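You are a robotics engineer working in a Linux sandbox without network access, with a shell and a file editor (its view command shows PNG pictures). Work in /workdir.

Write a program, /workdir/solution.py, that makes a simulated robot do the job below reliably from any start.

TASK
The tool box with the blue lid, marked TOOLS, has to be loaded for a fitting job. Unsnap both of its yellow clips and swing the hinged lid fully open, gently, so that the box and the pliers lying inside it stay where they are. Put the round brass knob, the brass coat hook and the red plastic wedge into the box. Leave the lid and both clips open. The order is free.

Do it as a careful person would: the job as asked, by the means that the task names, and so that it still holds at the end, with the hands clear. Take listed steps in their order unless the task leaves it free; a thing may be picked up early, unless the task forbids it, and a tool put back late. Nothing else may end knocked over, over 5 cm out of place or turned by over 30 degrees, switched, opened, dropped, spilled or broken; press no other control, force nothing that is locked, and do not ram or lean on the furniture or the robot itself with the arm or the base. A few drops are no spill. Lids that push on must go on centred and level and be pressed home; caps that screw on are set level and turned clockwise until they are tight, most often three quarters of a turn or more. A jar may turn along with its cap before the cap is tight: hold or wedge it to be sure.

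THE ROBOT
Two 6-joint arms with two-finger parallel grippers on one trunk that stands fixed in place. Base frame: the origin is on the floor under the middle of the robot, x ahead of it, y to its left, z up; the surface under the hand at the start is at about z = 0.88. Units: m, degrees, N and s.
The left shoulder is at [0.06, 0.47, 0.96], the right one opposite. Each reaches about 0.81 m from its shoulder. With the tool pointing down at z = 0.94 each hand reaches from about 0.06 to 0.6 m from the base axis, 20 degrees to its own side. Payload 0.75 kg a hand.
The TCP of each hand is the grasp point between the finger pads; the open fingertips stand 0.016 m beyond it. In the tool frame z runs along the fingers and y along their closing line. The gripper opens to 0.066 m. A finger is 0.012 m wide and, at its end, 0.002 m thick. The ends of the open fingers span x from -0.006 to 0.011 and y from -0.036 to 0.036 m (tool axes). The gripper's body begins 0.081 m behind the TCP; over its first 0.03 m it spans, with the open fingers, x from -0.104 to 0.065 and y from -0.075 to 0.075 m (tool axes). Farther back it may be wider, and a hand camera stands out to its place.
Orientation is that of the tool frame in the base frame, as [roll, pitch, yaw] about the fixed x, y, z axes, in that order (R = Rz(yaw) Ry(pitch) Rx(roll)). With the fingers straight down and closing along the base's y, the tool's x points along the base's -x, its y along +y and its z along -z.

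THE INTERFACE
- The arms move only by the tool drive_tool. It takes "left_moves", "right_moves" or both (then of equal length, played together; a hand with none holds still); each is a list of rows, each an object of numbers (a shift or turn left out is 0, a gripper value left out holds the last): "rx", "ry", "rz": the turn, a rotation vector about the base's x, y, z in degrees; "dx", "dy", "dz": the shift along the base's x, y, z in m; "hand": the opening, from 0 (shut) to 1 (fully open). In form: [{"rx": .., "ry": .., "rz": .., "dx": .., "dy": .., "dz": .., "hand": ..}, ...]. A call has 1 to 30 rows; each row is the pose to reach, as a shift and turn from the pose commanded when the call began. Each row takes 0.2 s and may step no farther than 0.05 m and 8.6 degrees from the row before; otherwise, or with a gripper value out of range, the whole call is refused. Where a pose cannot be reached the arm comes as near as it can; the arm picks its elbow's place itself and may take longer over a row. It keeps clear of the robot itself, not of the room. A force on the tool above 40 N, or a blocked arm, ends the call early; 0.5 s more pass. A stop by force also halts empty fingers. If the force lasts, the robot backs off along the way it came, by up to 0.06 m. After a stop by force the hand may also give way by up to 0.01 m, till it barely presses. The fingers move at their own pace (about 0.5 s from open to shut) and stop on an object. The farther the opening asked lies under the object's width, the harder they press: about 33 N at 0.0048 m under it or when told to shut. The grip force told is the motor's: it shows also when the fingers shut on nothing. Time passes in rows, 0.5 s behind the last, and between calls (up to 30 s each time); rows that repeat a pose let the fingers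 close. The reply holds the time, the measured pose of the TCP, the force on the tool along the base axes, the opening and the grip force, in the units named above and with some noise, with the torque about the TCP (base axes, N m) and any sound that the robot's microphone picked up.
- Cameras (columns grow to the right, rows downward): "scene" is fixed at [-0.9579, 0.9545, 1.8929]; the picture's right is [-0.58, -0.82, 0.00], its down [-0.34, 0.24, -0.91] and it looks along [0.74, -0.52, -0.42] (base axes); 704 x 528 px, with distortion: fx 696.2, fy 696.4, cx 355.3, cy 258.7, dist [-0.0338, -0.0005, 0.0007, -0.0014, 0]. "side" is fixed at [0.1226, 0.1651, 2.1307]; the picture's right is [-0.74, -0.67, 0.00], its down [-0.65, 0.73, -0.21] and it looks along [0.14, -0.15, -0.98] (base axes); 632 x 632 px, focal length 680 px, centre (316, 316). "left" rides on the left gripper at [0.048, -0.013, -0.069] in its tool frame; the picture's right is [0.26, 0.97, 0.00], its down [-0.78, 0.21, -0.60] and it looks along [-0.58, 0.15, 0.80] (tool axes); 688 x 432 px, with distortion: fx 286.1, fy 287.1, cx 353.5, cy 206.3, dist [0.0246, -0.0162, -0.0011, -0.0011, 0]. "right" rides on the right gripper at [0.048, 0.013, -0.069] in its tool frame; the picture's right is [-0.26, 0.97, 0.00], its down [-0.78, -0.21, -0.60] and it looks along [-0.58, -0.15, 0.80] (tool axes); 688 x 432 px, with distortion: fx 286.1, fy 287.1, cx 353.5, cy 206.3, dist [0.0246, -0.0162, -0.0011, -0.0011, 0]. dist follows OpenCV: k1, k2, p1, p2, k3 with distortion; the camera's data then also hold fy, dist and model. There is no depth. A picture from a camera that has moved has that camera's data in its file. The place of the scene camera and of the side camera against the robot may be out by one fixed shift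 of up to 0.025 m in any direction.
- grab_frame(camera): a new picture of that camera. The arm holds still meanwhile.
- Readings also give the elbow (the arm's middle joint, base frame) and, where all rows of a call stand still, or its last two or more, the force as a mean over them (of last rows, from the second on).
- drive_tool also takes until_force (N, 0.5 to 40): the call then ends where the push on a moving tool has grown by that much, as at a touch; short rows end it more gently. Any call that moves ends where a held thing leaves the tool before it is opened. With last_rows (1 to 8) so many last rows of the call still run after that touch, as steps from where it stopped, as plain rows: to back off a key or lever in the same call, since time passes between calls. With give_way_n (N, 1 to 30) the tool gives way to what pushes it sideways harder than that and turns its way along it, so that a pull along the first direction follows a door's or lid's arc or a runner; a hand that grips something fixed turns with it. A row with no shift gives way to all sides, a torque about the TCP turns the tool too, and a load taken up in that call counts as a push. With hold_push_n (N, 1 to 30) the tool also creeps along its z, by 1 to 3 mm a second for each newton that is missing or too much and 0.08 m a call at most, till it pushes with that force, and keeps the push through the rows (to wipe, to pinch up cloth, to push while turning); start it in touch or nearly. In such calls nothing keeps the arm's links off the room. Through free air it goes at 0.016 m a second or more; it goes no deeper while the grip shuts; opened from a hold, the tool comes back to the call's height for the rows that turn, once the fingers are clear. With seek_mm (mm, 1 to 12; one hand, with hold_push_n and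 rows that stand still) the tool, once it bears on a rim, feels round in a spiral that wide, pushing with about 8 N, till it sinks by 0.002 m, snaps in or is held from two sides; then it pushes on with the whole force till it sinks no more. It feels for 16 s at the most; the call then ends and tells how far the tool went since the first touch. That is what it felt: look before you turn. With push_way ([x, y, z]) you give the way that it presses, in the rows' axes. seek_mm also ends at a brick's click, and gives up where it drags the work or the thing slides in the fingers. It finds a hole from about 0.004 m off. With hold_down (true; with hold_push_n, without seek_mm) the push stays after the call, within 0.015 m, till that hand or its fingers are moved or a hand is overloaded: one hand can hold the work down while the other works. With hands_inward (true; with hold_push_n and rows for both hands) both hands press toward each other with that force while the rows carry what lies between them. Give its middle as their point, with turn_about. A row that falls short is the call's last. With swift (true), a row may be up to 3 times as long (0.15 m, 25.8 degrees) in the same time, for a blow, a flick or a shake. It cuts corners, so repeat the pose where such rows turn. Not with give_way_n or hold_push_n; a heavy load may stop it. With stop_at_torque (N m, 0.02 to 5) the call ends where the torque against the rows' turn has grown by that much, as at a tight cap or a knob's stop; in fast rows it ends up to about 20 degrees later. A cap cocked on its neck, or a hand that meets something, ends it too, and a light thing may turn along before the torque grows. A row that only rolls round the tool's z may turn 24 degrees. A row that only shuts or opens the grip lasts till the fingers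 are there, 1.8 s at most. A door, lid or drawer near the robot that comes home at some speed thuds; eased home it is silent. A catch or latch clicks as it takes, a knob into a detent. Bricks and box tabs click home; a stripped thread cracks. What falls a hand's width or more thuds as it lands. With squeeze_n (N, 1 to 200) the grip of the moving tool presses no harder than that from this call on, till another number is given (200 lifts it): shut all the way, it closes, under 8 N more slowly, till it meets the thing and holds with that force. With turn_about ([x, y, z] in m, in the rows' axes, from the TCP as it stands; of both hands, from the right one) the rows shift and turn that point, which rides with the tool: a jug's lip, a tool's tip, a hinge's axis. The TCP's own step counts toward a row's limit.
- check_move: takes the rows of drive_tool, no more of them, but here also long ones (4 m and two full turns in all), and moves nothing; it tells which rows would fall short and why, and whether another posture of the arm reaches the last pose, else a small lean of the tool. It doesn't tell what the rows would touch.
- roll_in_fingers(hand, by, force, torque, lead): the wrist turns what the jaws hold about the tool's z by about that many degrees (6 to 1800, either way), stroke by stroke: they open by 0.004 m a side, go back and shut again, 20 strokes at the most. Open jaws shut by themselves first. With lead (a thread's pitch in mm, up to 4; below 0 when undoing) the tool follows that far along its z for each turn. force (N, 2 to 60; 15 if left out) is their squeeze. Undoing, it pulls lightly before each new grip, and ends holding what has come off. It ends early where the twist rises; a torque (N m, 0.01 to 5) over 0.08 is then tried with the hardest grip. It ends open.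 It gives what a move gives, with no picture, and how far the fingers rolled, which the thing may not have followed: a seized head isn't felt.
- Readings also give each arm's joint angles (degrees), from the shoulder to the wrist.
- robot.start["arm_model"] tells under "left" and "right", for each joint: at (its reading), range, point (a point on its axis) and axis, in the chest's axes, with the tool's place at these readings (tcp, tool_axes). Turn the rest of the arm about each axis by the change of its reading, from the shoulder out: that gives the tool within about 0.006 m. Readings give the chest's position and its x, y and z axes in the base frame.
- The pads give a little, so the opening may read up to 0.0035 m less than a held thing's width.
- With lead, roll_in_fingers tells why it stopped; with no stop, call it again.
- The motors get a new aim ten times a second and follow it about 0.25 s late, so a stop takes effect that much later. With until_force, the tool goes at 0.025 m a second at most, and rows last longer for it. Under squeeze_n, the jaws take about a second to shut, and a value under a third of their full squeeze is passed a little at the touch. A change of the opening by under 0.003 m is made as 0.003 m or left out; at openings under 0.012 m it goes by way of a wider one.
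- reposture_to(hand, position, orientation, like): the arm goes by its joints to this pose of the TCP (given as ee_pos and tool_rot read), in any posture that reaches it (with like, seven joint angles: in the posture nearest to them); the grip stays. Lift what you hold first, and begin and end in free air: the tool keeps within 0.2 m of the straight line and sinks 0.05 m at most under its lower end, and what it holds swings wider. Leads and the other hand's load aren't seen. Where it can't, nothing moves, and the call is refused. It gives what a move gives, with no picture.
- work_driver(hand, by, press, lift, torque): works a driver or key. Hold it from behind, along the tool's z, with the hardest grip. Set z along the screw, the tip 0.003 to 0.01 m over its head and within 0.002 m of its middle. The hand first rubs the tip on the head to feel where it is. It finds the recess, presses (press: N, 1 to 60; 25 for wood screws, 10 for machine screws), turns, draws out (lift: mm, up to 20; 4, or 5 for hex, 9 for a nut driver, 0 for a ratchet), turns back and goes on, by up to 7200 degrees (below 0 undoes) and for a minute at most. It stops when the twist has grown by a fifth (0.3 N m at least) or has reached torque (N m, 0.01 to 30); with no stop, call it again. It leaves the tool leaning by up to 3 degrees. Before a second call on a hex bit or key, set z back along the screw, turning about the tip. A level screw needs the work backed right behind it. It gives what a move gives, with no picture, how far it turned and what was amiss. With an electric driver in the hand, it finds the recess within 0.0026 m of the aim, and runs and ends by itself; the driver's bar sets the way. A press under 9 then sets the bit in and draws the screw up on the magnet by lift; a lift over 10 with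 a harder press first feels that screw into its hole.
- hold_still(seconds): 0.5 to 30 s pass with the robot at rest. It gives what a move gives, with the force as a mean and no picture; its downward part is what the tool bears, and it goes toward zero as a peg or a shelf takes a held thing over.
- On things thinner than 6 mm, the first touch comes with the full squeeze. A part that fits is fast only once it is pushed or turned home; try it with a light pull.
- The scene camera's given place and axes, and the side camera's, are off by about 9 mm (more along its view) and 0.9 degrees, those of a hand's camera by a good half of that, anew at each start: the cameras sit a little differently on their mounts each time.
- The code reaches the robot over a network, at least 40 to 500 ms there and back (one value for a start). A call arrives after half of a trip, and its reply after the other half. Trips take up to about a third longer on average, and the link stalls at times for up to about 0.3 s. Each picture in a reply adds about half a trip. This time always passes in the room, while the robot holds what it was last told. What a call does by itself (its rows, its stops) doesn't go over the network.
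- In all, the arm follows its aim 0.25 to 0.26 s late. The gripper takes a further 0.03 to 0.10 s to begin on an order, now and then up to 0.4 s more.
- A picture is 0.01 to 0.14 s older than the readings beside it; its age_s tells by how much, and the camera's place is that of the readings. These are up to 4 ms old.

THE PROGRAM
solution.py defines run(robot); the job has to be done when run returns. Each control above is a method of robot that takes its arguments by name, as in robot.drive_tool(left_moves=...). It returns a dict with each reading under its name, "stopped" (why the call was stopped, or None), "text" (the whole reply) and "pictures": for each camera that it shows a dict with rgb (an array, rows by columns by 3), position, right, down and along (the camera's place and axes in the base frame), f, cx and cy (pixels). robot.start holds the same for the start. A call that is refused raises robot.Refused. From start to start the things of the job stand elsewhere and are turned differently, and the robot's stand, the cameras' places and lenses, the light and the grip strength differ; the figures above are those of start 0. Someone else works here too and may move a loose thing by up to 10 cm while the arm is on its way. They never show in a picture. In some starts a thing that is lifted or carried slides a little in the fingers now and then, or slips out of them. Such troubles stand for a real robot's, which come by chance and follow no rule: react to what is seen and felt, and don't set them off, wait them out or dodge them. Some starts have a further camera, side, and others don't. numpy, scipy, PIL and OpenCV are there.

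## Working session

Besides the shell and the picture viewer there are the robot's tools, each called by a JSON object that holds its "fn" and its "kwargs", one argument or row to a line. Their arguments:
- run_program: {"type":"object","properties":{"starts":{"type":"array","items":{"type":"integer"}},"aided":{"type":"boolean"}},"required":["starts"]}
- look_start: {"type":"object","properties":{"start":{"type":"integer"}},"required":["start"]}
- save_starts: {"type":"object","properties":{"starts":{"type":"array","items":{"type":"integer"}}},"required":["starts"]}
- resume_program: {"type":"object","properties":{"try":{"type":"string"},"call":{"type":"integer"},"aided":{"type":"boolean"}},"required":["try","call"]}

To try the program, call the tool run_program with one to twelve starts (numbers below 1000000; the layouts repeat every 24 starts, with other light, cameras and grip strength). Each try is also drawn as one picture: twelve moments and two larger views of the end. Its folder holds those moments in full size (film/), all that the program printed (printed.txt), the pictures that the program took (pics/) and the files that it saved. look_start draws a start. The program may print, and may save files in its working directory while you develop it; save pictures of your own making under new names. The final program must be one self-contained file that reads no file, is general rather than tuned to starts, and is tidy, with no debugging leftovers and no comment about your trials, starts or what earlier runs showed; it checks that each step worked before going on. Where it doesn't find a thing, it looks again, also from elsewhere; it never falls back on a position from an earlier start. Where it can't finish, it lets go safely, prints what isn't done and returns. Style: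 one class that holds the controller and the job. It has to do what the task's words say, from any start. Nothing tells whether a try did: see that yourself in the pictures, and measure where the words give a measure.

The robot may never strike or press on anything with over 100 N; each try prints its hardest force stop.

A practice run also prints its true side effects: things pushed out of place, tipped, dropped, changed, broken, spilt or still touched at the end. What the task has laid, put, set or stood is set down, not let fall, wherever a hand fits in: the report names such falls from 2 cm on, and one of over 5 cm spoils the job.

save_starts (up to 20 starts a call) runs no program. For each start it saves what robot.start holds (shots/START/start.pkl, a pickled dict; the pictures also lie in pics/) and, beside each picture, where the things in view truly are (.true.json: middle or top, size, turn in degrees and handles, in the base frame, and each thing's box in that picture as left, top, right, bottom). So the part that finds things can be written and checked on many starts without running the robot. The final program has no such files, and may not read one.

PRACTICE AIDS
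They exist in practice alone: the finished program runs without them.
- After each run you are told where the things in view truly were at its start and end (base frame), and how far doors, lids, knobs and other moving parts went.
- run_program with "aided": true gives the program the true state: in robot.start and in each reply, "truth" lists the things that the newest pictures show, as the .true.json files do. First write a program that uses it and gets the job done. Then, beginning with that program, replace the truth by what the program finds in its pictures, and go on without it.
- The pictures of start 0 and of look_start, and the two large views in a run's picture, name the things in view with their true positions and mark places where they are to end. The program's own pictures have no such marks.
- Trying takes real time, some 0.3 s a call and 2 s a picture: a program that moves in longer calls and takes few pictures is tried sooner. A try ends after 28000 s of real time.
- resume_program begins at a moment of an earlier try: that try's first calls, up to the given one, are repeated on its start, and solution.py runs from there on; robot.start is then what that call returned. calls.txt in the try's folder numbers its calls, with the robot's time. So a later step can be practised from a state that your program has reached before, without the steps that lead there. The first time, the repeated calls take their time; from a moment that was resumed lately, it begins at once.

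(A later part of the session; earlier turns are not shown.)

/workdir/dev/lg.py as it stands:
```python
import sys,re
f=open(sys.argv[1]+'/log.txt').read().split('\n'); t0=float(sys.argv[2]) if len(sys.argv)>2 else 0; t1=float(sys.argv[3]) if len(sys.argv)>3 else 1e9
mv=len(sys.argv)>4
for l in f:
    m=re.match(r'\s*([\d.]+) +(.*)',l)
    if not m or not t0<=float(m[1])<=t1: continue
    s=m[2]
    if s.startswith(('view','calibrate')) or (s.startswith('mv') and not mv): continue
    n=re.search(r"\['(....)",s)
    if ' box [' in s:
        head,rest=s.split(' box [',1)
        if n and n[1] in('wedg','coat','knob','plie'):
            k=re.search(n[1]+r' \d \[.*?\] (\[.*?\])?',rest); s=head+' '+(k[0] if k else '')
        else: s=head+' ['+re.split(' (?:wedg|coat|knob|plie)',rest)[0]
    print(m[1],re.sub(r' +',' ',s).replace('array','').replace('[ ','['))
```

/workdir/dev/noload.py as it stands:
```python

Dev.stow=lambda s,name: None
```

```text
truly, at the start (base frame, m): tool box left latch middle [0.291, 0.021, 1.006], turned to 0.0 degrees (shut 0.0, open 90.0); tool box right latch middle [0.291, -0.219, 1.006], turned to 0.0 degrees (shut 0.0, open 90.0); tool box lid middle [0.408, -0.099, 1.048], turned to -0.0 degrees (shut 0.0, open 100.0); cabinet knob middle [0.281, -0.378, 0.892], turned -134.0 degrees; tool box middle [0.41, -0.099, 0.96], turned -90.0 degrees; coat hook middle [0.323, 0.25, 0.887], turned 140.0 degrees; levelling wedge middle [0.338, -0.505, 0.887], turned 7.0 degrees; screw cup middle [0.37, 0.461, 0.92], turned -90.0 degrees; parts cup middle [0.37, -0.61, 0.92], turned -90.0 degrees; small wire connector drawer middle [0.667, 0.428, 1.202], slid to 0.0 (shut 0.0, open 0.111); small metric fluted dowel drawer middle [0.667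, 0.428, 1.1], slid to 0.0 (shut 0.0, open 0.111); tiny wire connector drawer middle [0.667, 0.524, 1.202], slid to 0.0 (shut 0.0, open 0.111); large angle bracket drawer middle [0.667, -0.432, 1.1], slid to 0.0 (shut 0.0, open 0.111); tiny metric fluted dowel drawer middle [0.667, 0.524, 1.1], slid to 0.0 (shut 0.0, open 0.111); small metric wire connector drawer middle [0.667, -0.528, 1.1], slid to 0.0 (shut 0.0, open 0.111); small metric wall anchor middle [0.63, -0.337, 1.025], turned -87.0 degrees
truly, at the end (base frame, m): tool box left latch middle [0.289, 0.026, 1.0], turned to 90.0 degrees (shut 0.0, open 90.0); tool box right latch middle [0.288, -0.226, 1.0], turned to 90.0 degrees (shut 0.0, open 90.0); tool box lid middle [0.533, -0.1, 1.144], turned to 97.2 degrees (shut 0.0, open 100.0); cabinet knob middle [0.398, 0.033, 0.897], turned -102.0 degrees; tool box middle [0.407, -0.1, 0.96], turned -90.0 degrees; coat hook middle [0.447, 0.036, 0.892], turned 134.0 degrees; levelling wedge middle [0.45, -0.228, 0.892], turned -54.0 degrees; pliers middle [0.4, -0.101, 0.893], turned -90.0 degrees; screw cup middle [0.37, 0.461, 0.92], turned -90.0 degrees; parts cup middle [0.37, -0.61, 0.92], turned -90.0 degrees; large angle bracket drawer middle [0.667, -0.432, 1.1], slid to 0.0 (shut 0.0, open 0.111); small metric wire connector drawer middle [0.667, -0.528, 1.1], slid to 0.0 (shut 0.0, open 0.111); small metric wall anchor middle [0.63, -0.337, 1.025], turned -87.0 degrees; small wire connector drawer middle [0.667, 0.428, 1.202], slid to 0.0 (shut 0.0, open 0.111); tiny wire connector drawer middle [0.667, 0.524, 1.202], slid to 0.0 (shut 0.0, open 0.111); small metric fluted dowel drawer middle [0.667, 0.428, 1.1], slid to 0.0 (shut 0.0, open 0.111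)
truly, parts that move: tool box left latch turns from 0 (shut) to 90 (open) degrees: 0 at the start, 0 to 90 on the way, 90 at the end; tool box right latch turns from 0 (shut) to 90 (open) degrees: 0 at the start, 0 to 90 on the way, 90 at the end; tool box lid turns from 0 (shut) to 100 (open) degrees: -0 at the start, -0 to 97.2 on the way, 97.2 at the end; small wire connector drawer slides from 0 (shut) to 111 (open) mm: 0 at the start, 0 to 0 on the way, 0 at the end; small metric fluted dowel drawer slides from 0 (shut) to 111 (open) mm: 0 at the start, 0 to 0 on the way, 0 at the end; tiny wire connector drawer slides from 0 (shut) to 111 (open) mm: 0 at the start, 0 to 0 on the way, 0 at the end; large angle bracket drawer slides from 0 (shut) to 111 (open) mm: 0 at the start, 0 to 0 on the way, 0 at the end; tiny metric fluted dowel drawer slides from 0 (shut) to 111 (open) mm: 0 at the start, 0 to 0 on the way, 0 at the end
The box is open and loaded.

start 732: the program ran to its end; ended at 316 s after 162 calls; force stops 0; side effects: none; picture: runs/030_start732/film.png
truly, at the start (base frame, m): tool box left latch middle [0.291, -0.004, 1.006], turned to 0.0 degrees (shut 0.0, open 90.0); tool box right latch middle [0.291, -0.244, 1.006], turned to 0.0 degrees (shut 0.0, open 90.0); tool box lid middle [0.408, -0.124, 1.048], turned to -0.0 degrees (shut 0.0, open 100.0); cabinet knob middle [0.31, -0.404, 0.892], turned -6.0 degrees; tool box middle [0.41, -0.124, 0.96], turned -90.0 degrees; coat hook middle [0.422, 0.301, 0.887], turned 81.0 degrees; levelling wedge middle [0.396, -0.486, 0.887], turned 26.0 degrees; screw cup middle [0.37, 0.436, 0.92], turned -90.0 degrees; parts cup middle [0.37, -0.61, 0.92], turned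 -90.0 degrees; small wire connector drawer middle [0.667, 0.428, 1.202], slid to 0.0 (shut 0.0, open 0.111); large angle bracket drawer middle [0.667, -0.432, 1.1], slid to 0.0 (shut 0.0, open 0.111); tiny wire connector drawer middle [0.667, 0.524, 1.202], slid to 0.0 (shut 0.0, open 0.111); small metric fluted dowel drawer middle [0.667, 0.428, 1.1], slid to 0.0 (shut 0.0, open 0.111); small metric wire connector drawer middle [0.667, -0.528, 1.1], slid to 0.0 (shut 0.0, open 0.111); tiny metric fluted dowel drawer middle [0.667, 0.524, 1.1], slid to 0.0 (shut 0.0, open 0.111); small door bumper drawer middle [0.667, 0.428, 1.268], slid to -0.0 (shut 0.0, open 0.111)
truly, at the end (base frame, m): tool box left latch middle [0.288, 0.002, 1.0], turned to 90.0 degrees (shut 0.0, open 90.0); tool box right latch middle [0.287, -0.25, 1.0], turned to 90.0 degrees (shut 0.0, open 90.0); tool box lid middle [0.536, -0.125, 1.143], turned to 99.5 degrees (shut 0.0, open 100.0); cabinet knob middle [0.388, 0.005, 0.897], turned 1.0 degrees; tool box middle [0.406, -0.124, 0.96], turned -90.0 degrees; coat hook middle [0.457, -0.005, 0.892], turned 65.0 degrees; levelling wedge middle [0.449, -0.247, 0.892], turned 73.0 degrees; pliers middle [0.399, -0.125, 0.893], turned -90.0 degrees; screw cup middle [0.37, 0.436, 0.92], turned -90.0 degrees; parts cup middle [0.37, -0.61, 0.92], turned -90.0 degrees; large angle bracket drawer middle [0.667, -0.432, 1.1], slid to 0.0 (shut 0.0, open 0.111); small metric wire connector drawer middle [0.667, -0.528, 1.1], slid to 0.0 (shut 0.0, open 0.111); small wire connector drawer middle [0.667, 0.428, 1.202], slid to 0.0 (shut 0.0, open 0.111); tiny wire connector drawer middle [0.667, 0.524, 1.202], slid to 0.0 (shut 0.0, open 0.111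); small metric fluted dowel drawer middle [0.667, 0.428, 1.1], slid to 0.0 (shut 0.0, open 0.111); tiny metric fluted dowel drawer middle [0.667, 0.524, 1.1], slid to 0.0 (shut 0.0, open 0.111)
truly, parts that move: tool box left latch turns from 0 (shut) to 90 (open) degrees: 0 at the start, 0 to 90 on the way, 90 at the end; tool box right latch turns from 0 (shut) to 90 (open) degrees: 0 at the start, 0 to 90 on the way, 90 at the end; tool box lid turns from 0 (shut) to 100 (open) degrees: -0 at the start, -0 to 99.5 on the way, 99.5 at the end; small wire connector drawer slides from 0 (shut) to 111 (open) mm: 0 at the start, 0 to 0 on the way, 0 at the end; large angle bracket drawer slides from 0 (shut) to 111 (open) mm: 0 at the start, 0 to 0 on the way, 0 at the end; tiny wire connector drawer slides from 0 (shut) to 111 (open) mm: 0 at the start, 0 to 0 on the way, 0 at the end; small metric fluted dowel drawer slides from 0 (shut) to 111 (open) mm: 0 at the start, 0 to 0 on the way, 0 at the end; small metric wire connector drawer slides from 0 (shut) to 111 (open) mm: 0 at the start, 0 to 0 on the way, 0 at the end
The box is open and loaded.

start 734: the program ran to its end; ended at 327 s after 154 calls; force stops 0; side effects: none; picture: runs/030_start734/film.png
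truly, at the start (base frame, m): tool box left latch middle [0.291, 0.059, 1.006], turned to 0.0 degrees (shut 0.0, open 90.0); tool box right latch middle [0.291, -0.181, 1.006], turned to 0.0 degrees (shut 0.0, open 90.0); tool box lid middle [0.408, -0.061, 1.048], turned to -0.0 degrees (shut 0.0, open 100.0); cabinet knob middle [0.327, -0.348, 0.892], turned 36.0 degrees; tool box middle [0.41, -0.061, 0.96], turned -90.0 degrees; coat hook middle [0.416, 0.363, 0.887], turned 57.0 degrees; levelling wedge middle [0.426, -0.391, 0.887], turned 136.0 degrees; screw cup middle [0.37, 0.499, 0.92], turned -90.0 degrees; parts cup middle [0.37, -0.56, 0.92], turned -90.0 degrees; small wire connector drawer middle [0.667, 0.478, 1.202], slid to 0.0 (shut 0.0, open 0.111); small metric wire connector drawer middle [0.667, -0.478, 1.1], slid to 0.0 (shut 0.0, open 0.111); small metric fluted dowel drawer middle [0.667, 0.478, 1.1], slid to 0.0 (shut 0.0, open 0.111); medium loose tenon middle [0.636, 0.36, 1.025], turned -176.0 degrees; medium wire connector drawer middle [0.667, 0.382, 1.202], slid to 0.0 (shut 0.0, open 0.111); large angle bracket drawer middle [0.667, -0.382, 1.1], slid to 0.0 (shut 0.0, open 0.111); medium metric fluted dowel drawer middle [0.667, 0.382, 1.1], slid to -0.0 (shut 0.0, open 0.111)
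truly, at the end (base frame, m): tool box left latch middle [0.29, 0.064, 1.0], turned to 90.0 degrees (shut 0.0, open 90.0); tool box right latch middle [0.291, -0.188, 1.0], turned to 90.0 degrees (shut 0.0, open 90.0); tool box lid middle [0.54, -0.062, 1.143], turned to 100.0 degrees (shut 0.0, open 100.0); cabinet knob middle [0.408, -0.182, 0.897], turned -97.0 degrees; tool box middle [0.409, -0.062, 0.96], turned -90.0 degrees; coat hook middle [0.449, 0.068, 0.892], turned 61.0 degrees; levelling wedge middle [0.36, -0.186, 0.892], turned -89.0 degrees; pliers middle [0.402, -0.063, 0.893], turned -90.0 degrees; screw cup middle [0.37, 0.499, 0.92], turned -90.0 degrees; parts cup middle [0.37, -0.56, 0.92], turned -90.0 degrees; small metric wire connector drawer middle [0.667, -0.478, 1.1], slid to 0.0 (shut 0.0, open 0.111); large angle bracket drawer middle [0.667, -0.382, 1.1], slid to 0.0 (shut 0.0, open 0.111); small wire connector drawer middle [0.667, 0.478, 1.202], slid to 0.0 (shut 0.0, open 0.111); small metric fluted dowel drawer middle [0.667, 0.478, 1.1], slid to 0.0 (shut 0.0, open 0.111); large metric wire connector drawer middle [0.667, -0.574, 1.1], slid to 0.0 (shut 0.0, open 0.111); small metric door bumper drawer middle [0.667, -0.478, 1.034], slid to 0.0 (shut 0.0, open 0.111)
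truly, parts that move: tool box left latch turns from 0 (shut) to 90 (open) degrees: 0 at the start, 0 to 90 on the way, 90 at the end; tool box right latch turns from 0 (shut) to 90 (open) degrees: 0 at the start, 0 to 90 on the way, 90 at the end; tool box lid turns from 0 (shut) to 100 (open) degrees: -0 at the start, -0 to 100 on the way, 100 at the end; small wire connector drawer slides from 0 (shut) to 111 (open) mm: 0 at the start, 0 to 0 on the way, 0 at the end; small metric wire connector drawer slides from 0 (shut) to 111 (open) mm: 0 at the start, 0 to 0 on the way, 0 at the end; small metric fluted dowel drawer slides from 0 (shut) to 111 (open) mm: 0 at the start, 0 to 0 on the way, 0 at the end; medium wire connector drawer slides from 0 (shut) to 111 (open) mm: 0 at the start, 0 to 0 on the way, 0 at the end; large angle bracket drawer slides from 0 (shut) to 111 (open) mm: 0 at the start, 0 to 0 on the way, 0 at the end
The box is open and loaded.

start 735: the program ran to its end; ended at 332 s after 156 calls; force stops 0; side effects: none; picture: runs/030_start735/film.png
truly, at the start (base frame, m): tool box left latch middle [0.291, 0.209, 1.006], turned to 0.0 degrees (shut 0.0, open 90.0); tool box right latch middle [0.291, -0.031, 1.006], turned to 0.0 degrees (shut 0.0, open 90.0); tool box lid middle [0.408, 0.089, 1.048], turned to -0.0 degrees (shut 0.0, open 100.0); cabinet knob middle [0.4, -0.189, 0.892], turned -77.0 degrees; tool box middle [0.41, 0.089, 0.96], turned -90.0 degrees; coat hook middle [0.304, 0.416, 0.887], turned 167.0 degrees; levelling wedge middle [0.392, -0.322, 0.887], turned 162.0 degrees; parts cup middle [0.37, -0.51, 0.92], turned -90.0 degrees; screw cup middle [0.37, 0.649, 0.92], turned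 -90.0 degrees; large angle bracket middle [0.635, -0.315, 1.102], turned 9.0 degrees; large angle bracket middle [0.633, -0.351, 1.102], turned -172.0 degrees; medium wire connector drawer middle [0.667, 0.432, 1.202], slid to 0.0 (shut 0.0, open 0.111); medium metric fluted dowel drawer middle [0.667, 0.432, 1.1], slid to -0.0 (shut 0.0, open 0.111); small wire connector drawer middle [0.667, 0.528, 1.202], slid to 0.0 (shut 0.0, open 0.111); small metric wire connector drawer middle [0.667, -0.428, 1.1], slid to 0.0 (shut 0.0, open 0.111); small metric fluted dowel drawer middle [0.667, 0.528, 1.1], slid to 0.0 (shut 0.0, open 0.111)
truly, at the end (base frame, m): tool box left latch middle [0.288, 0.209, 1.0], turned to 90.0 degrees (shut 0.0, open 90.0); tool box right latch middle [0.291, -0.043, 1.0], turned to 90.0 degrees (shut 0.0, open 90.0); tool box lid middle [0.539, 0.087, 1.143], turned to 100.0 degrees (shut 0.0, open 100.0); cabinet knob middle [0.464, 0.066, 0.897], turned -135.0 degrees; tool box middle [0.408, 0.085, 0.96], turned -89.0 degrees; coat hook middle [0.402, 0.215, 0.892], turned 90.0 degrees; levelling wedge middle [0.462, -0.015, 0.892], turned 89.0 degrees; pliers middle [0.401, 0.084, 0.893], turned -89.0 degrees; parts cup middle [0.37, -0.51, 0.92], turned -90.0 degrees; screw cup middle [0.37, 0.649, 0.92], turned -90.0 degrees; medium wire connector drawer middle [0.667, 0.432, 1.202], slid to 0.0 (shut 0.0, open 0.111); small wire connector drawer middle [0.667, 0.528, 1.202], slid to 0.0 (shut 0.0, open 0.111); medium metric fluted dowel drawer middle [0.667, 0.432, 1.1], slid to -0.0 (shut 0.0, open 0.111); large angle bracket middle [0.635, -0.315, 1.102], turned 9.0 degrees; large angle bracket middle [0.633, -0.351, 1.102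], turned -172.0 degrees; small metric fluted dowel drawer middle [0.667, 0.528, 1.1], slid to 0.0 (shut 0.0, open 0.111)
truly, parts that move: tool box left latch turns from 0 (shut) to 90 (open) degrees: 0 at the start, 0 to 90 on the way, 90 at the end; tool box right latch turns from 0 (shut) to 90 (open) degrees: 0 at the start, 0 to 90 on the way, 90 at the end; tool box lid turns from 0 (shut) to 100 (open) degrees: -0 at the start, -0 to 100 on the way, 100 at the end; medium wire connector drawer slides from 0 (shut) to 111 (open) mm: 0 at the start, 0 to 0 on the way, 0 at the end; medium metric fluted dowel drawer slides from 0 (shut) to 111 (open) mm: -0 at the start, -0 to -0 on the way, -0 at the end; small wire connector drawer slides from 0 (shut) to 111 (open) mm: 0 at the start, 0 to 0 on the way, 0 at the end; small metric wire connector drawer slides from 0 (shut) to 111 (open) mm: 0 at the start, 0 to 0 on the way, 0 at the end; small metric fluted dowel drawer slides from 0 (shut) to 111 (open) mm: 0 at the start, 0 to 0 on the way, 0 at the end
The box is open and loaded.

start 737: the program ran to its end; ended at 293 s after 159 calls; force stops 0; side effects: none; picture: runs/030_start737/film.png
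truly, at the start (base frame, m): tool box left latch middle [0.291, 0.076, 1.006], turned to 0.0 degrees (shut 0.0, open 90.0); tool box right latch middle [0.291, -0.164, 1.006], turned to 0.0 degrees (shut 0.0, open 90.0); tool box lid middle [0.408, -0.044, 1.048], turned to -0.0 degrees (shut 0.0, open 100.0); cabinet knob middle [0.266, -0.274, 0.892], turned 96.0 degrees; tool box middle [0.41, -0.044, 0.96], turned -90.0 degrees; coat hook middle [0.301, 0.364, 0.887], turned 77.0 degrees; levelling wedge middle [0.515, -0.476, 0.887], turned -25.0 degrees; screw cup middle [0.37, 0.516, 0.92], turned -90.0 degrees; parts cup middle [0.37, -0.56, 0.92], turned -90.0 degrees; small wire connector drawer middle [0.667, 0.478, 1.202], slid to 0.0 (shut 0.0, open 0.111); small metric wire connector drawer middle [0.667, -0.478, 1.1], slid to 0.0 (shut 0.0, open 0.111); small metric fluted dowel drawer middle [0.667, 0.478, 1.1], slid to 0.0 (shut 0.0, open 0.111); medium wire connector drawer middle [0.667, 0.382, 1.202], slid to 0.0 (shut 0.0, open 0.111); medium metric fluted dowel drawer middle [0.667, 0.382, 1.1], slid to -0.0 (shut 0.0, open 0.111); large angle bracket drawer middle [0.667, -0.382, 1.1], slid to 0.0 (shut 0.0, open 0.111); small door bumper drawer middle [0.667, 0.478, 1.268], slid to -0.0 (shut 0.0, open 0.111)
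truly, at the end (base frame, m): tool box left latch middle [0.29, 0.08, 1.0], turned to 90.0 degrees (shut 0.0, open 90.0); tool box right latch middle [0.291, -0.172, 1.0], turned to 90.0 degrees (shut 0.0, open 90.0); tool box lid middle [0.54, -0.045, 1.143], turned to 100.0 degrees (shut 0.0, open 100.0); cabinet knob middle [0.403, -0.174, 0.897], turned -94.0 degrees; tool box middle [0.409, -0.045, 0.96], turned -90.0 degrees; coat hook middle [0.448, 0.084, 0.892], turned 55.0 degrees; levelling wedge middle [0.46, -0.173, 0.892], turned -87.0 degrees; pliers middle [0.402, -0.046, 0.893], turned -90.0 degrees; screw cup middle [0.37, 0.516, 0.92], turned -90.0 degrees; parts cup middle [0.37, -0.56, 0.92], turned -90.0 degrees; small metric wire connector drawer middle [0.667, -0.478, 1.1], slid to 0.0 (shut 0.0, open 0.111); small wire connector drawer middle [0.667, 0.478, 1.202], slid to 0.0 (shut 0.0, open 0.111); small metric fluted dowel drawer middle [0.667, 0.478, 1.1], slid to 0.0 (shut 0.0, open 0.111); large angle bracket drawer middle [0.667, -0.382, 1.1], slid to 0.0 (shut 0.0, open 0.111); medium wire connector drawer middle [0.667, 0.382, 1.202], slid to 0.0 (shut 0.0, open 0.111); small door bumper drawer middle [0.667, 0.478, 1.268], slid to -0.0 (shut 0.0, open 0.111)
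truly, parts that move: tool box left latch turns from 0 (shut) to 90 (open) degrees: 0 at the start, 0 to 90 on the way, 90 at the end; tool box right latch turns from 0 (shut) to 90 (open) degrees: 0 at the start, 0 to 90 on the way, 90 at the end; tool box lid turns from 0 (shut) to 100 (open) degrees: -0 at the start, -0 to 100 on the way, 100 at the end; small wire connector drawer slides from 0 (shut) to 111 (open) mm: 0 at the start, 0 to 0 on the way, 0 at the end; small metric wire connector drawer slides from 0 (shut) to 111 (open) mm: 0 at the start, 0 to 0 on the way, 0 at the end; small metric fluted dowel drawer slides from 0 (shut) to 111 (open) mm: 0 at the start, 0 to 0 on the way, 0 at the end; medium wire connector drawer slides from 0 (shut) to 111 (open) mm: 0 at the start, 0 to 0 on the way, 0 at the end; medium metric fluted dowel drawer slides from 0 (shut) to 111 (open) mm: -0 at the start, -0 to -0 on the way, -0 at the end
The box is open and loaded.

start 738: the program ran to its end; ended at 334 s after 151 calls; force stops 0; side effects: none; picture: runs/030_start738/film.png
truly, at the start (base frame, m): tool box left latch middle [0.291, 0.032, 1.006], turned to 0.0 degrees (shut 0.0, open 90.0); tool box right latch middle [0.291, -0.208, 1.006], turned to 0.0 degrees (shut 0.0, open 90.0); tool box lid middle [0.408, -0.088, 1.048], turned to -0.0 degrees (shut 0.0, open 100.0); cabinet knob middle [0.325, -0.373, 0.892], turned -68.0 degrees; tool box middle [0.41, -0.088, 0.96], turned -90.0 degrees; coat hook middle [0.32, 0.307, 0.887], turned 55.0 degrees; levelling wedge middle [0.325, -0.49, 0.887], turned 114.0 degrees; screw cup middle [0.37, 0.472, 0.92], turned -90.0 degrees; parts cup middle [0.37, -0.61, 0.92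], turned -90.0 degrees; large angle bracket middle [0.635, -0.415, 1.102], turned 9.0 degrees; small wire connector drawer middle [0.667, 0.428, 1.202], slid to 0.0 (shut 0.0, open 0.111); large angle bracket drawer middle [0.667, -0.432, 1.1], slid to 0.0 (shut 0.0, open 0.111); tiny wire connector drawer middle [0.667, 0.524, 1.202], slid to 0.0 (shut 0.0, open 0.111); small metric fluted dowel drawer middle [0.667, 0.428, 1.1], slid to 0.0 (shut 0.0, open 0.111); small metric wire connector drawer middle [0.667, -0.528, 1.1], slid to 0.0 (shut 0.0, open 0.111); tiny metric fluted dowel drawer middle [0.667, 0.524, 1.1], slid to 0.0 (shut 0.0, open 0.111)
truly, at the end (base frame, m): tool box left latch middle [0.289, 0.038, 1.0], turned to 90.0 degrees (shut 0.0, open 90.0); tool box right latch middle [0.288, -0.214, 1.0], turned to 90.0 degrees (shut 0.0, open 90.0); tool box lid middle [0.538, -0.089, 1.143], turned to 100.0 degrees (shut 0.0, open 100.0); cabinet knob middle [0.399, 0.042, 0.897], turned -7.0 degrees; tool box middle [0.408, -0.088, 0.96], turned -90.0 degrees; coat hook middle [0.454, 0.032, 0.892], turned 66.0 degrees; levelling wedge middle [0.448, -0.206, 0.892], turned -119.0 degrees; pliers middle [0.4, -0.089, 0.893], turned -90.0 degrees; screw cup middle [0.37, 0.472, 0.92], turned -90.0 degrees; parts cup middle [0.37, -0.61, 0.92], turned -90.0 degrees; large angle bracket middle [0.635, -0.415, 1.102], turned 9.0 degrees; large angle bracket drawer middle [0.667, -0.432, 1.1], slid to 0.0 (shut 0.0, open 0.111); small metric wire connector drawer middle [0.667, -0.528, 1.1], slid to 0.0 (shut 0.0, open 0.111); small wire connector drawer middle [0.667, 0.428, 1.202], slid to 0.0 (shut 0.0, open 0.111); tiny wire connector drawer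 middle [0.667, 0.524, 1.202], slid to 0.0 (shut 0.0, open 0.111); small metric fluted dowel drawer middle [0.667, 0.428, 1.1], slid to 0.0 (shut 0.0, open 0.111)
truly, parts that move: tool box left latch turns from 0 (shut) to 90 (open) degrees: 0 at the start, 0 to 90 on the way, 90 at the end; tool box right latch turns from 0 (shut) to 90 (open) degrees: 0 at the start, 0 to 90 on the way, 90 at the end; tool box lid turns from 0 (shut) to 100 (open) degrees: -0 at the start, -0 to 100 on the way, 100 at the end; small wire connector drawer slides from 0 (shut) to 111 (open) mm: 0 at the start, 0 to 0 on the way, 0 at the end; large angle bracket drawer slides from 0 (shut) to 111 (open) mm: 0 at the start, 0 to 0 on the way, 0 at the end; tiny wire connector drawer slides from 0 (shut) to 111 (open) mm: 0 at the start, 0 to 0 on the way, 0 at the end; small metric fluted dowel drawer slides from 0 (shut) to 111 (open) mm: 0 at the start, 0 to 0 on the way, 0 at the end; small metric wire connector drawer slides from 0 (shut) to 111 (open) mm: 0 at the start, 0 to 0 on the way, 0 at the end
The box is open and loaded.

start 740: the program ran to its end; ended at 389 s after 176 calls; force stops 0; side effects: none; picture: runs/030_start740/film.png
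truly, at the start (base frame, m): tool box left latch middle [0.291, 0.038, 1.006], turned to 0.0 degrees (shut 0.0, open 90.0); tool box right latch middle [0.291, -0.202, 1.006], turned to 0.0 degrees (shut 0.0, open 90.0); tool box lid middle [0.408, -0.082, 1.048], turned to -0.0 degrees (shut 0.0, open 100.0); cabinet knob middle [0.348, -0.475, 0.892], turned -146.0 degrees; tool box middle [0.41, -0.082, 0.96], turned -90.0 degrees; coat hook middle [0.396, 0.209, 0.887], turned 168.0 degrees; levelling wedge middle [0.447, -0.393, 0.887], turned 111.0 degrees; screw cup middle [0.37, 0.478, 0.92], turned -90.0 degrees; parts cup middle [0.37, -0.71, 0.92], turned -90.0 degrees; large angle bracket middle [0.633, -0.551, 1.102], turned -172.0 degrees; tiny wire connector drawer middle [0.667, 0.424, 1.202], slid to 0.0 (shut 0.0, open 0.111); small angle bracket drawer middle [0.667, -0.436, 1.1], slid to 0.0 (shut 0.0, open 0.111); tiny metric fluted dowel drawer middle [0.667, 0.424, 1.1], slid to 0.0 (shut 0.0, open 0.111); large angle bracket drawer middle [0.667, -0.532, 1.1], slid to 0.0 (shut 0.0, open 0.111); small door bumper middle [0.641, 0.328, 1.259], turned 86.0 degrees; tiny door bumper drawer middle [0.667, 0.424, 1.268], slid to 0.0 (shut 0.0, open 0.111)
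truly, at the end (base frame, m): tool box left latch middle [0.29, 0.044, 1.0], turned to 90.0 degrees (shut 0.0, open 90.0); tool box right latch middle [0.29, -0.208, 1.0], turned to 90.0 degrees (shut 0.0, open 90.0); tool box lid middle [0.539, -0.082, 1.143], turned to 100.0 degrees (shut 0.0, open 100.0); cabinet knob middle [0.388, 0.047, 0.897], turned -126.0 degrees; tool box middle [0.409, -0.082, 0.96], turned -90.0 degrees; coat hook middle [0.451, 0.044, 0.892], turned 60.0 degrees; levelling wedge middle [0.448, -0.207, 0.892], turned -53.0 degrees; pliers middle [0.401, -0.083, 0.893], turned -90.0 degrees; screw cup middle [0.37, 0.478, 0.92], turned -90.0 degrees; parts cup middle [0.37, -0.71, 0.92], turned -90.0 degrees; large angle bracket middle [0.633, -0.551, 1.102], turned -172.0 degrees; small angle bracket drawer middle [0.667, -0.436, 1.1], slid to 0.0 (shut 0.0, open 0.111); tiny wire connector drawer middle [0.667, 0.424, 1.202], slid to 0.0 (shut 0.0, open 0.111); large angle bracket drawer middle [0.667, -0.532, 1.1], slid to 0.0 (shut 0.0, open 0.111); tiny metric fluted dowel drawer middle [0.667, 0.424, 1.1], slid to 0.0 (shut 0.0, open 0.111); small door bumper middle [0.641, 0.328, 1.259], turned 86.0 degrees
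truly, parts that move: tool box left latch turns from 0 (shut) to 90 (open) degrees: 0 at the start, 0 to 90 on the way, 90 at the end; tool box right latch turns from 0 (shut) to 90 (open) degrees: 0 at the start, 0 to 90 on the way, 90 at the end; tool box lid turns from 0 (shut) to 100 (open) degrees: -0 at the start, -0 to 100 on the way, 100 at the end; tiny wire connector drawer slides from 0 (shut) to 111 (open) mm: 0 at the start, 0 to 0 on the way, 0 at the end; small angle bracket drawer slides from 0 (shut) to 111 (open) mm: 0 at the start, 0 to 0 on the way, 0 at the end; tiny metric fluted dowel drawer slides from 0 (shut) to 111 (open) mm: 0 at the start, 0 to 0 on the way, 0 at the end; large angle bracket drawer slides from 0 (shut) to 111 (open) mm: 0 at the start, 0 to 0 on the way, 0 at the end; tiny door bumper drawer slides from 0 (shut) to 111 (open) mm: 0 at the start, 0 to 0 on the way, 0 at the end
The box is open and loaded.

start 742: the program ran to its end; ended at 292 s after 152 calls; force stops 0; side effects: none; picture: runs/030_start742/film.png
truly, at the start (base frame, m): tool box left latch middle [0.291, 0.192, 1.006], turned to 0.0 degrees (shut 0.0, open 90.0); tool box right latch middle [0.291, -0.048, 1.006], turned to 0.0 degrees (shut 0.0, open 90.0); tool box lid middle [0.408, 0.072, 1.048], turned to -0.0 degrees (shut 0.0, open 100.0); cabinet knob middle [0.378, -0.292, 0.892], turned 148.0 degrees; tool box middle [0.41, 0.072, 0.96], turned -90.0 degrees; coat hook middle [0.371, 0.404, 0.887], turned -90.0 degrees; levelling wedge middle [0.53, -0.39, 0.887], turned -28.0 degrees; parts cup middle [0.37, -0.56, 0.92], turned -90.0 degrees; screw cup middle [0.37, 0.632, 0.92], turned -90.0 degrees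; large angle bracket middle [0.635, -0.365, 1.102], turned 9.0 degrees; large angle bracket middle [0.633, -0.401, 1.102], turned -172.0 degrees; small wire connector drawer middle [0.667, 0.478, 1.202], slid to 0.0 (shut 0.0, open 0.111); small metric fluted dowel drawer middle [0.667, 0.478, 1.1], slid to 0.0 (shut 0.0, open 0.111); small metric wire connector drawer middle [0.667, -0.478, 1.1], slid to 0.0 (shut 0.0, open 0.111); medium wire connector drawer middle [0.667, 0.382, 1.202], slid to 0.0 (shut 0.0, open 0.111); medium metric fluted dowel drawer middle [0.667, 0.382, 1.1], slid to -0.0 (shut 0.0, open 0.111)
truly, at the end (base frame, m): tool box left latch middle [0.291, 0.199, 1.0], turned to 90.0 degrees (shut 0.0, open 90.0); tool box right latch middle [0.291, -0.053, 1.0], turned to 90.0 degrees (shut 0.0, open 90.0); tool box lid middle [0.54, 0.072, 1.143], turned to 100.0 degrees (shut 0.0, open 100.0); cabinet knob middle [0.466, 0.035, 0.897], turned 80.0 degrees; tool box middle [0.41, 0.072, 0.96], turned -90.0 degrees; coat hook middle [0.408, 0.201, 0.892], turned 89.0 degrees; levelling wedge middle [0.439, -0.063, 0.892], turned -9.0 degrees; pliers middle [0.402, 0.071, 0.893], turned -90.0 degrees; parts cup middle [0.37, -0.56, 0.92], turned -90.0 degrees; screw cup middle [0.37, 0.632, 0.92], turned -90.0 degrees; large angle bracket middle [0.635, -0.365, 1.102], turned 9.0 degrees; large angle bracket middle [0.633, -0.401, 1.102], turned -172.0 degrees; small wire connector drawer middle [0.667, 0.478, 1.202], slid to 0.0 (shut 0.0, open 0.111); small metric fluted dowel drawer middle [0.667, 0.478, 1.1], slid to 0.0 (shut 0.0, open 0.111); small metric wire connector drawer middle [0.667, -0.478, 1.1], slid to 0.0 (shut 0.0, open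 0.111); medium wire connector drawer middle [0.667, 0.382, 1.202], slid to 0.0 (shut 0.0, open 0.111)
truly, parts that move: tool box left latch turns from 0 (shut) to 90 (open) degrees: 0 at the start, 0 to 90 on the way, 90 at the end; tool box right latch turns from 0 (shut) to 90 (open) degrees: 0 at the start, 0 to 90 on the way, 90 at the end; tool box lid turns from 0 (shut) to 100 (open) degrees: -0 at the start, -0 to 100 on the way, 100 at the end; small wire connector drawer slides from 0 (shut) to 111 (open) mm: 0 at the start, 0 to 0 on the way, 0 at the end; small metric fluted dowel drawer slides from 0 (shut) to 111 (open) mm: 0 at the start, 0 to 0 on the way, 0 at the end; small metric wire connector drawer slides from 0 (shut) to 111 (open) mm: 0 at the start, 0 to 0 on the way, 0 at the end; medium wire connector drawer slides from 0 (shut) to 111 (open) mm: 0 at the start, 0 to 0 on the way, 0 at the end; medium metric fluted dowel drawer slides from 0 (shut) to 111 (open) mm: -0 at the start, -0 to -0 on the way, -0 at the end
The box is open and loaded.

start 743: the program ran to its end; ended at 315 s after 154 calls; force stops 0; side effects: none; picture: runs/030_start743/film.png
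truly, at the start (base frame, m): tool box left latch middle [0.291, 0.203, 1.006], turned to 0.0 degrees (shut 0.0, open 90.0); tool box right latch middle [0.291, -0.037, 1.006], turned to 0.0 degrees (shut 0.0, open 90.0); tool box lid middle [0.408, 0.083, 1.048], turned to -0.0 degrees (shut 0.0, open 100.0); cabinet knob middle [0.326, -0.223, 0.892], turned 89.0 degrees; tool box middle [0.41, 0.083, 0.96], turned -90.0 degrees; coat hook middle [0.313, 0.414, 0.887], turned 87.0 degrees; levelling wedge middle [0.455, -0.371, 0.887], turned 87.0 degrees; parts cup middle [0.37, -0.51, 0.92], turned -90.0 degrees; screw cup middle [0.37, 0.643, 0.92], turned -90.0 degrees; large angle bracket middle [0.635, -0.315, 1.102], turned 9.0 degrees; large angle bracket middle [0.633, -0.351, 1.102], turned -172.0 degrees; medium wire connector drawer middle [0.667, 0.432, 1.202], slid to 0.0 (shut 0.0, open 0.111); small metric wire connector drawer middle [0.667, -0.428, 1.1], slid to 0.0 (shut 0.0, open 0.111); medium metric fluted dowel drawer middle [0.667, 0.432, 1.1], slid to -0.0 (shut 0.0, open 0.111); small wire connector drawer middle [0.667, 0.528, 1.202], slid to 0.0 (shut 0.0, open 0.111); large metric wire connector drawer middle [0.667, -0.524, 1.1], slid to 0.0 (shut 0.0, open 0.111)
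truly, at the end (base frame, m): tool box left latch middle [0.29, 0.209, 1.0], turned to 90.0 degrees (shut 0.0, open 90.0); tool box right latch middle [0.29, -0.043, 1.0], turned to 90.0 degrees (shut 0.0, open 90.0); tool box lid middle [0.539, 0.084, 1.143], turned to 100.0 degrees (shut 0.0, open 100.0); cabinet knob middle [0.466, 0.064, 0.897], turned 16.0 degrees; tool box middle [0.409, 0.083, 0.96], turned -90.0 degrees; coat hook middle [0.407, 0.215, 0.892], turned -90.0 degrees; levelling wedge middle [0.455, -0.022, 0.892], turned 89.0 degrees; pliers middle [0.401, 0.082, 0.893], turned -90.0 degrees; parts cup middle [0.37, -0.51, 0.92], turned -90.0 degrees; screw cup middle [0.37, 0.643, 0.92], turned -90.0 degrees; medium wire connector drawer middle [0.667, 0.432, 1.202], slid to 0.0 (shut 0.0, open 0.111); medium metric fluted dowel drawer middle [0.667, 0.432, 1.1], slid to -0.0 (shut 0.0, open 0.111); small wire connector drawer middle [0.667, 0.528, 1.202], slid to 0.0 (shut 0.0, open 0.111); small metric fluted dowel drawer middle [0.667, 0.528, 1.1], slid to 0.0 (shut 0.0, open 0.111); large angle bracket middle [0.633, -0.351, 1.102], turned -172.0 degrees; large angle bracket middle [0.635, -0.315, 1.102], turned 9.0 degrees
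truly, parts that move: tool box left latch turns from 0 (shut) to 90 (open) degrees: 0 at the start, 0 to 90 on the way, 90 at the end; tool box right latch turns from 0 (shut) to 90 (open) degrees: 0 at the start, 0 to 90 on the way, 90 at the end; tool box lid turns from 0 (shut) to 100 (open) degrees: -0 at the start, -0 to 100 on the way, 100 at the end; medium wire connector drawer slides from 0 (shut) to 111 (open) mm: 0 at the start, 0 to 0 on the way, 0 at the end; small metric wire connector drawer slides from 0 (shut) to 111 (open) mm: 0 at the start, 0 to 0 on the way, 0 at the end; medium metric fluted dowel drawer slides from 0 (shut) to 111 (open) mm: -0 at the start, -0 to -0 on the way, -0 at the end; small wire connector drawer slides from 0 (shut) to 111 (open) mm: 0 at the start, 0 to 0 on the way, 0 at the end; large metric wire connector drawer slides from 0 (shut) to 111 (open) mm: 0 at the start, 0 to 0 on the way, 0 at the end
The box is open and loaded.
```

```bash
cd /workdir && cp solution.py final_030.py && cat src/*.py dev/rec2.py dev/noload.py > solution.py
```

```text
(no output)
```

{"fn": "run_program", "kwargs": {
  "starts": [731],
  "aided": true
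}}

```text
start 731: the program ran to its end; ended at 149 s after 91 calls; force stops 0; side effects: none; picture: runs/031_start731/film.png
truly, at the start (base frame, m): tool box left latch middle [0.291, 0.021, 1.006], turned to 0.0 degrees (shut 0.0, open 90.0); tool box right latch middle [0.291, -0.219, 1.006], turned to 0.0 degrees (shut 0.0, open 90.0); tool box lid middle [0.408, -0.099, 1.048], turned to -0.0 degrees (shut 0.0, open 100.0); cabinet knob middle [0.281, -0.378, 0.892], turned -134.0 degrees; tool box middle [0.41, -0.099, 0.96], turned -90.0 degrees; coat hook middle [0.323, 0.25, 0.887], turned 140.0 degrees; levelling wedge middle [0.338, -0.505, 0.887], turned 7.0 degrees; screw cup middle [0.37, 0.461, 0.92], turned -90.0 degrees; parts cup middle [0.37, -0.61, 0.92], turned -90.0 degrees; small wire connector drawer middle [0.667, 0.428, 1.202], slid to 0.0 (shut 0.0, open 0.111); small metric fluted dowel drawer middle [0.667, 0.428, 1.1], slid to 0.0 (shut 0.0, open 0.111); tiny wire connector drawer middle [0.667, 0.524, 1.202], slid to 0.0 (shut 0.0, open 0.111); large angle bracket drawer middle [0.667, -0.432, 1.1], slid to 0.0 (shut 0.0, open 0.111); tiny metric fluted dowel drawer middle [0.667, 0.524, 1.1], slid to 0.0 (shut 0.0, open 0.111); small metric wire connector drawer middle [0.667, -0.528, 1.1], slid to 0.0 (shut 0.0, open 0.111); small metric wall anchor middle [0.63, -0.337, 1.025], turned -87.0 degrees
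truly, at the end (base frame, m): tool box left latch middle [0.289, 0.025, 1.0], turned to 90.0 degrees (shut 0.0, open 90.0); tool box right latch middle [0.291, -0.227, 1.0], turned to 90.0 degrees (shut 0.0, open 90.0); tool box lid middle [0.539, -0.1, 1.143], turned to 100.0 degrees (shut 0.0, open 100.0); cabinet knob middle [0.281, -0.378, 0.892], turned -134.0 degrees; tool box middle [0.409, -0.1, 0.96], turned -90.0 degrees; coat hook middle [0.323, 0.25, 0.887], turned 140.0 degrees; levelling wedge middle [0.338, -0.505, 0.887], turned 7.0 degrees; pliers middle [0.401, -0.101, 0.893], turned -90.0 degrees; screw cup middle [0.37, 0.461, 0.92], turned -90.0 degrees; parts cup middle [0.37, -0.61, 0.92], turned -90.0 degrees; large angle bracket drawer middle [0.667, -0.432, 1.1], slid to 0.0 (shut 0.0, open 0.111); small metric wire connector drawer middle [0.667, -0.528, 1.1], slid to 0.0 (shut 0.0, open 0.111); small metric wall anchor middle [0.63, -0.337, 1.025], turned -87.0 degrees; small wire connector drawer middle [0.667, 0.428, 1.202], slid to 0.0 (shut 0.0, open 0.111); tiny wire connector drawer middle [0.667, 0.524, 1.202], slid to 0.0 (shut 0.0, open 0.111); large metric wall anchor drawer middle [0.667, -0.432, 1.034], slid to -0.0 (shut 0.0, open 0.111)
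truly, parts that move: tool box left latch turns from 0 (shut) to 90 (open) degrees: 0 at the start, 0 to 90 on the way, 90 at the end; tool box right latch turns from 0 (shut) to 90 (open) degrees: 0 at the start, 0 to 90 on the way, 90 at the end; tool box lid turns from 0 (shut) to 100 (open) degrees: -0 at the start, -0 to 100 on the way, 100 at the end; small wire connector drawer slides from 0 (shut) to 111 (open) mm: 0 at the start, 0 to 0 on the way, 0 at the end; small metric fluted dowel drawer slides from 0 (shut) to 111 (open) mm: 0 at the start, 0 to 0 on the way, 0 at the end; tiny wire connector drawer slides from 0 (shut) to 111 (open) mm: 0 at the start, 0 to 0 on the way, 0 at the end; large angle bracket drawer slides from 0 (shut) to 111 (open) mm: 0 at the start, 0 to 0 on the way, 0 at the end; tiny metric fluted dowel drawer slides from 0 (shut) to 111 (open) mm: 0 at the start, 0 to 0 on the way, 0 at the end
The box is open and loaded.
```

```bash
cd /workdir && d=$(ls -d runs/*_start731 | tail -1); python3 dev/lg.py $d 50 200 1 | grep -E "lid|inspect_clip \[" | cut -c1-260
```

```text
60.3 mv r inspect_clip [0.3014 -0.4713 1.158 ] err [0.3 -1.3 1.7] F [-10.1, 0.8, -12.0] w 0.066 q [0, -19, 91, 0, 109, -1] 
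64.1 mv l inspect_clip [0.1649 0.0236 1.1488] err [-2.4 0.5 0.5] F [2.0, 23.1, -14.0] w 0.066 q [-92, 21, 51, 38, 106, -27] 
64.1 inspect_clip [1] [0.41 -0.101 0.013] [0, -2, 1] ang [0, 0, 0] [0.0, 0.0, -0.0]
87.5 mv l inspect_clip [0.1605 0.0033 1.1234] err [-1.8 -2.1 -6.6] F [-0.8, 3.0, -9.3] w 0.066 q [-93, 27, 48, 41, 107, -65] 
87.5 inspect_clip [1] [0.41 -0.1 0.02] [1, -1, 1] ang [89, 0, 0] [90.0, 0.0, -0.0]
91.6 mv l inspect_clip [0.3027 0.469 1.1579] err [1.6 -1. 1.5] F [10.9, -0.5, 8.4] w 0.066 q [0, -19, 91, 0, 108, 0] 
94.4 mv r inspect_clip [0.187 -0.2358 1.1528] err [-2.1 -0.5 2.2] F [0.8, 11.7, 10.3] w 0.066 q [85, -22, 100, -32, 97, 11] 
94.4 inspect_clip [-1] [0.41 -0.101 -0.009] [1, -2, 0] ang [89, 0, 0] [90.0, 0.0, -0.0]
116.6 mv r inspect_clip [0.1754 -0.2325 1.1465] err [-2.7 0.5 2.4] F [-1.3, 1.6, -6.1] w 0.066 q [90, -23, 104, -36, 97, 15] 
116.6 inspect_clip [-1] [0.408 -0.104 -0.013] [0, -4, -1] ang [89, 90, 0] [90.0, 90.0, -0.0]
119.5 mv r open_lid [0.2345 -0.1036 1.0224] err [-1.3 -1.3 3.4] F [-0.5, 3.1, 5.2] w 0.066 q [94, 17, 116, -88, 92, 40] 
120.4 mv r open_lid [0.2345 -0.1028 1.0216] err [-1.3 -0.4 2.6] F [0.4, -0.2, 4.3] w 0.03 q [94, 17, 116, -88, 92, 40] 
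121.2 mv r open_lid [0.2344 -0.1028 1.0214] err [-1.4 -0.4 2.4] F [0.6, -1.1, 4.7] w 0.03 q [94, 17, 116, -88, 92, 40] 
122.1 mv r open_lid [0.2369 -0.1026 1.0176] err [1.1 -0.2 -1.4] F [1.3, -13.3, 3.2] w 0.03 q [94, 18, 115, -87, 92, 42] 
122.9 mv r open_lid [0.2363 -0.1016 1.0199] err [0.5 0.8 0.9] F [1.0, 0.6, 3.2] w 0.03 q [94, 18, 115, -88, 93, 42] 
124.3 mv r open_lid [0.2807 -0.1031 1.0199] err [-0.1 -0.7 0.9] F [-1.5, -8.5, 2.3] w 0.03 q [87, 18, 115, -92, 88, 43] 
131.8 mv r open_lid [0.5014 -0.1014 1.2456] err [-0.9 0.8 -0.8] F [-11.6, -15.3, -8.1] w 0.0302 q [57, 16, 72, -87, 56, -7] 
135.8 mv r open_lid [0.5338 -0.1013 1.2433] err [-2. 0.9 0. ] F [-16.4, -16.1, -7.5] w 0.0302 q [53, 20, 66, -86, 52, -10] 
137.6 mv r open_lid [0.4753 -0.0953 1.2397] err [1.5 6. -8.6] F [11.4, 17.5, 4.4] w 0.03 q [60, 14, 75, -89, 59, -6] 
138.6 mv r open_lid [0.474 -0.0962 1.2404] err [0.3 5.2 -7.9] F [10.4, 16.5, 3.6] w 0.066 q [60, 13, 76, -89, 59, -6] 
141.0 mv r inspect_lid [0.2305 -0.1167 1.2291] err [-2.7 5.2 -1.1] F [-0.1, 17.4, 8.5] w 0.066 q [91, 0, 78, -63, 97, -51] 
141.0 inspect_lid ['right'] [0.409 -0.102 0. ] [0, -2, 0] ang [89, 90, 100] [90.0, 90.0, 100.0]
141.0 open_lid [] [0.409 -0.102 0. ] [0, -2, 0] ang [89, 90, 100] [90.0, 90.0, 100.0]
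```

```bash
cd /workdir && python3 - <<'E'
import glob
for d in sorted(glob.glob('runs/030_*'))+sorted(glob.glob('runs/024_*'))+['runs/031_start731']:
    c=[l.split() for l in open(d+'/calls.txt')]; t=[float(x[1]) for x in c]; k=[x[3][0] for x in c]
    dt=[b-a for a,b in zip(t,t[1:])]
    for i in range(70,len(dt)-6):
        if dt[i]>6 and k[i+1]=='d' and 2<dt[i+1]<5.5 and dt[i+2]<2.6 and dt[i+3]<1.6 and 'g' in k[i+5:i+8] and 'g' not in k[i-3:i+5]:
            print(d[5:],i+2,[round(x,1) for x in dt[i-1:i+5]]); break
E
```

```text
(no output)
```

```bash
cd /workdir && python3 - <<'E'
for d in ['runs/030_start731','runs/030_start732','runs/030_start726','runs/030_start727','runs/031_start731']:
    c=[l.split() for l in open(d+'/calls.txt')]; t=[float(x[1]) for x in c]; k=[x[3][0] for x in c]
    print(d[5:],' '.join('%d%s%.1f'%(i+1,k[i],t[i]-t[i-1]) for i in range(70,min(95,len(t)))))
E
```

```text
030_start731 71d1.0 72d2.5 73g0.1 74d2.7 75d1.0 76d0.8 77d0.8 78d0.8 79d1.5 80d0.8 81d3.6 82d3.6 83d2.6 84d1.8 85d1.0 86d2.0 87g0.2 88d4.0 89g0.1 90d3.9 91d2.4 92g0.1 93d14.1 94d0.9 95d0.8
030_start732 71d1.9 72d1.1 73d2.7 74g0.2 75d2.9 76d1.1 77d0.9 78d0.9 79d1.6 80d1.0 81d0.9 82d1.0 83d3.7 84d3.7 85d4.1 86d1.9 87d1.9 88d2.4 89g0.2 90d3.9 91g0.2 92d3.9 93d2.3 94g0.2 95d17.6
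030_start726 71d1.7 72d1.0 73d2.7 74g0.1 75d2.7 76d1.0 77d0.8 78d1.7 79d3.6 80d3.6 81d4.0 82d2.0 83d1.0 84d2.3 85g0.1 86d3.1 87g0.1 88d4.9 89d2.2 90g0.1 91d18.0 92d0.8 93d0.8 94g0.1 95d1.3
030_start727 71d4.5 72d6.0 73d1.2 74d1.1 75d1.1 76d1.7 77d3.9 78d4.0 79d4.2 80d2.3 81d1.3 82d2.6 83g0.4 84d3.9 85g0.4 86d5.8 87d2.5 88g0.4 89d17.2 90d1.0 91d1.2 92g0.4 93d1.7 94d1.0 95g0.4
031_start731 71d1.9 72d1.6 73d1.0 74d2.6 75g0.1 76d2.8 77d0.9 78d0.8 79d0.9 80d0.8 81d1.4 82d3.9 83d3.6 84d4.0 85d1.8 86d1.0 87d2.4 88g0.1 89d2.9 90g0.1 91d4.8
```

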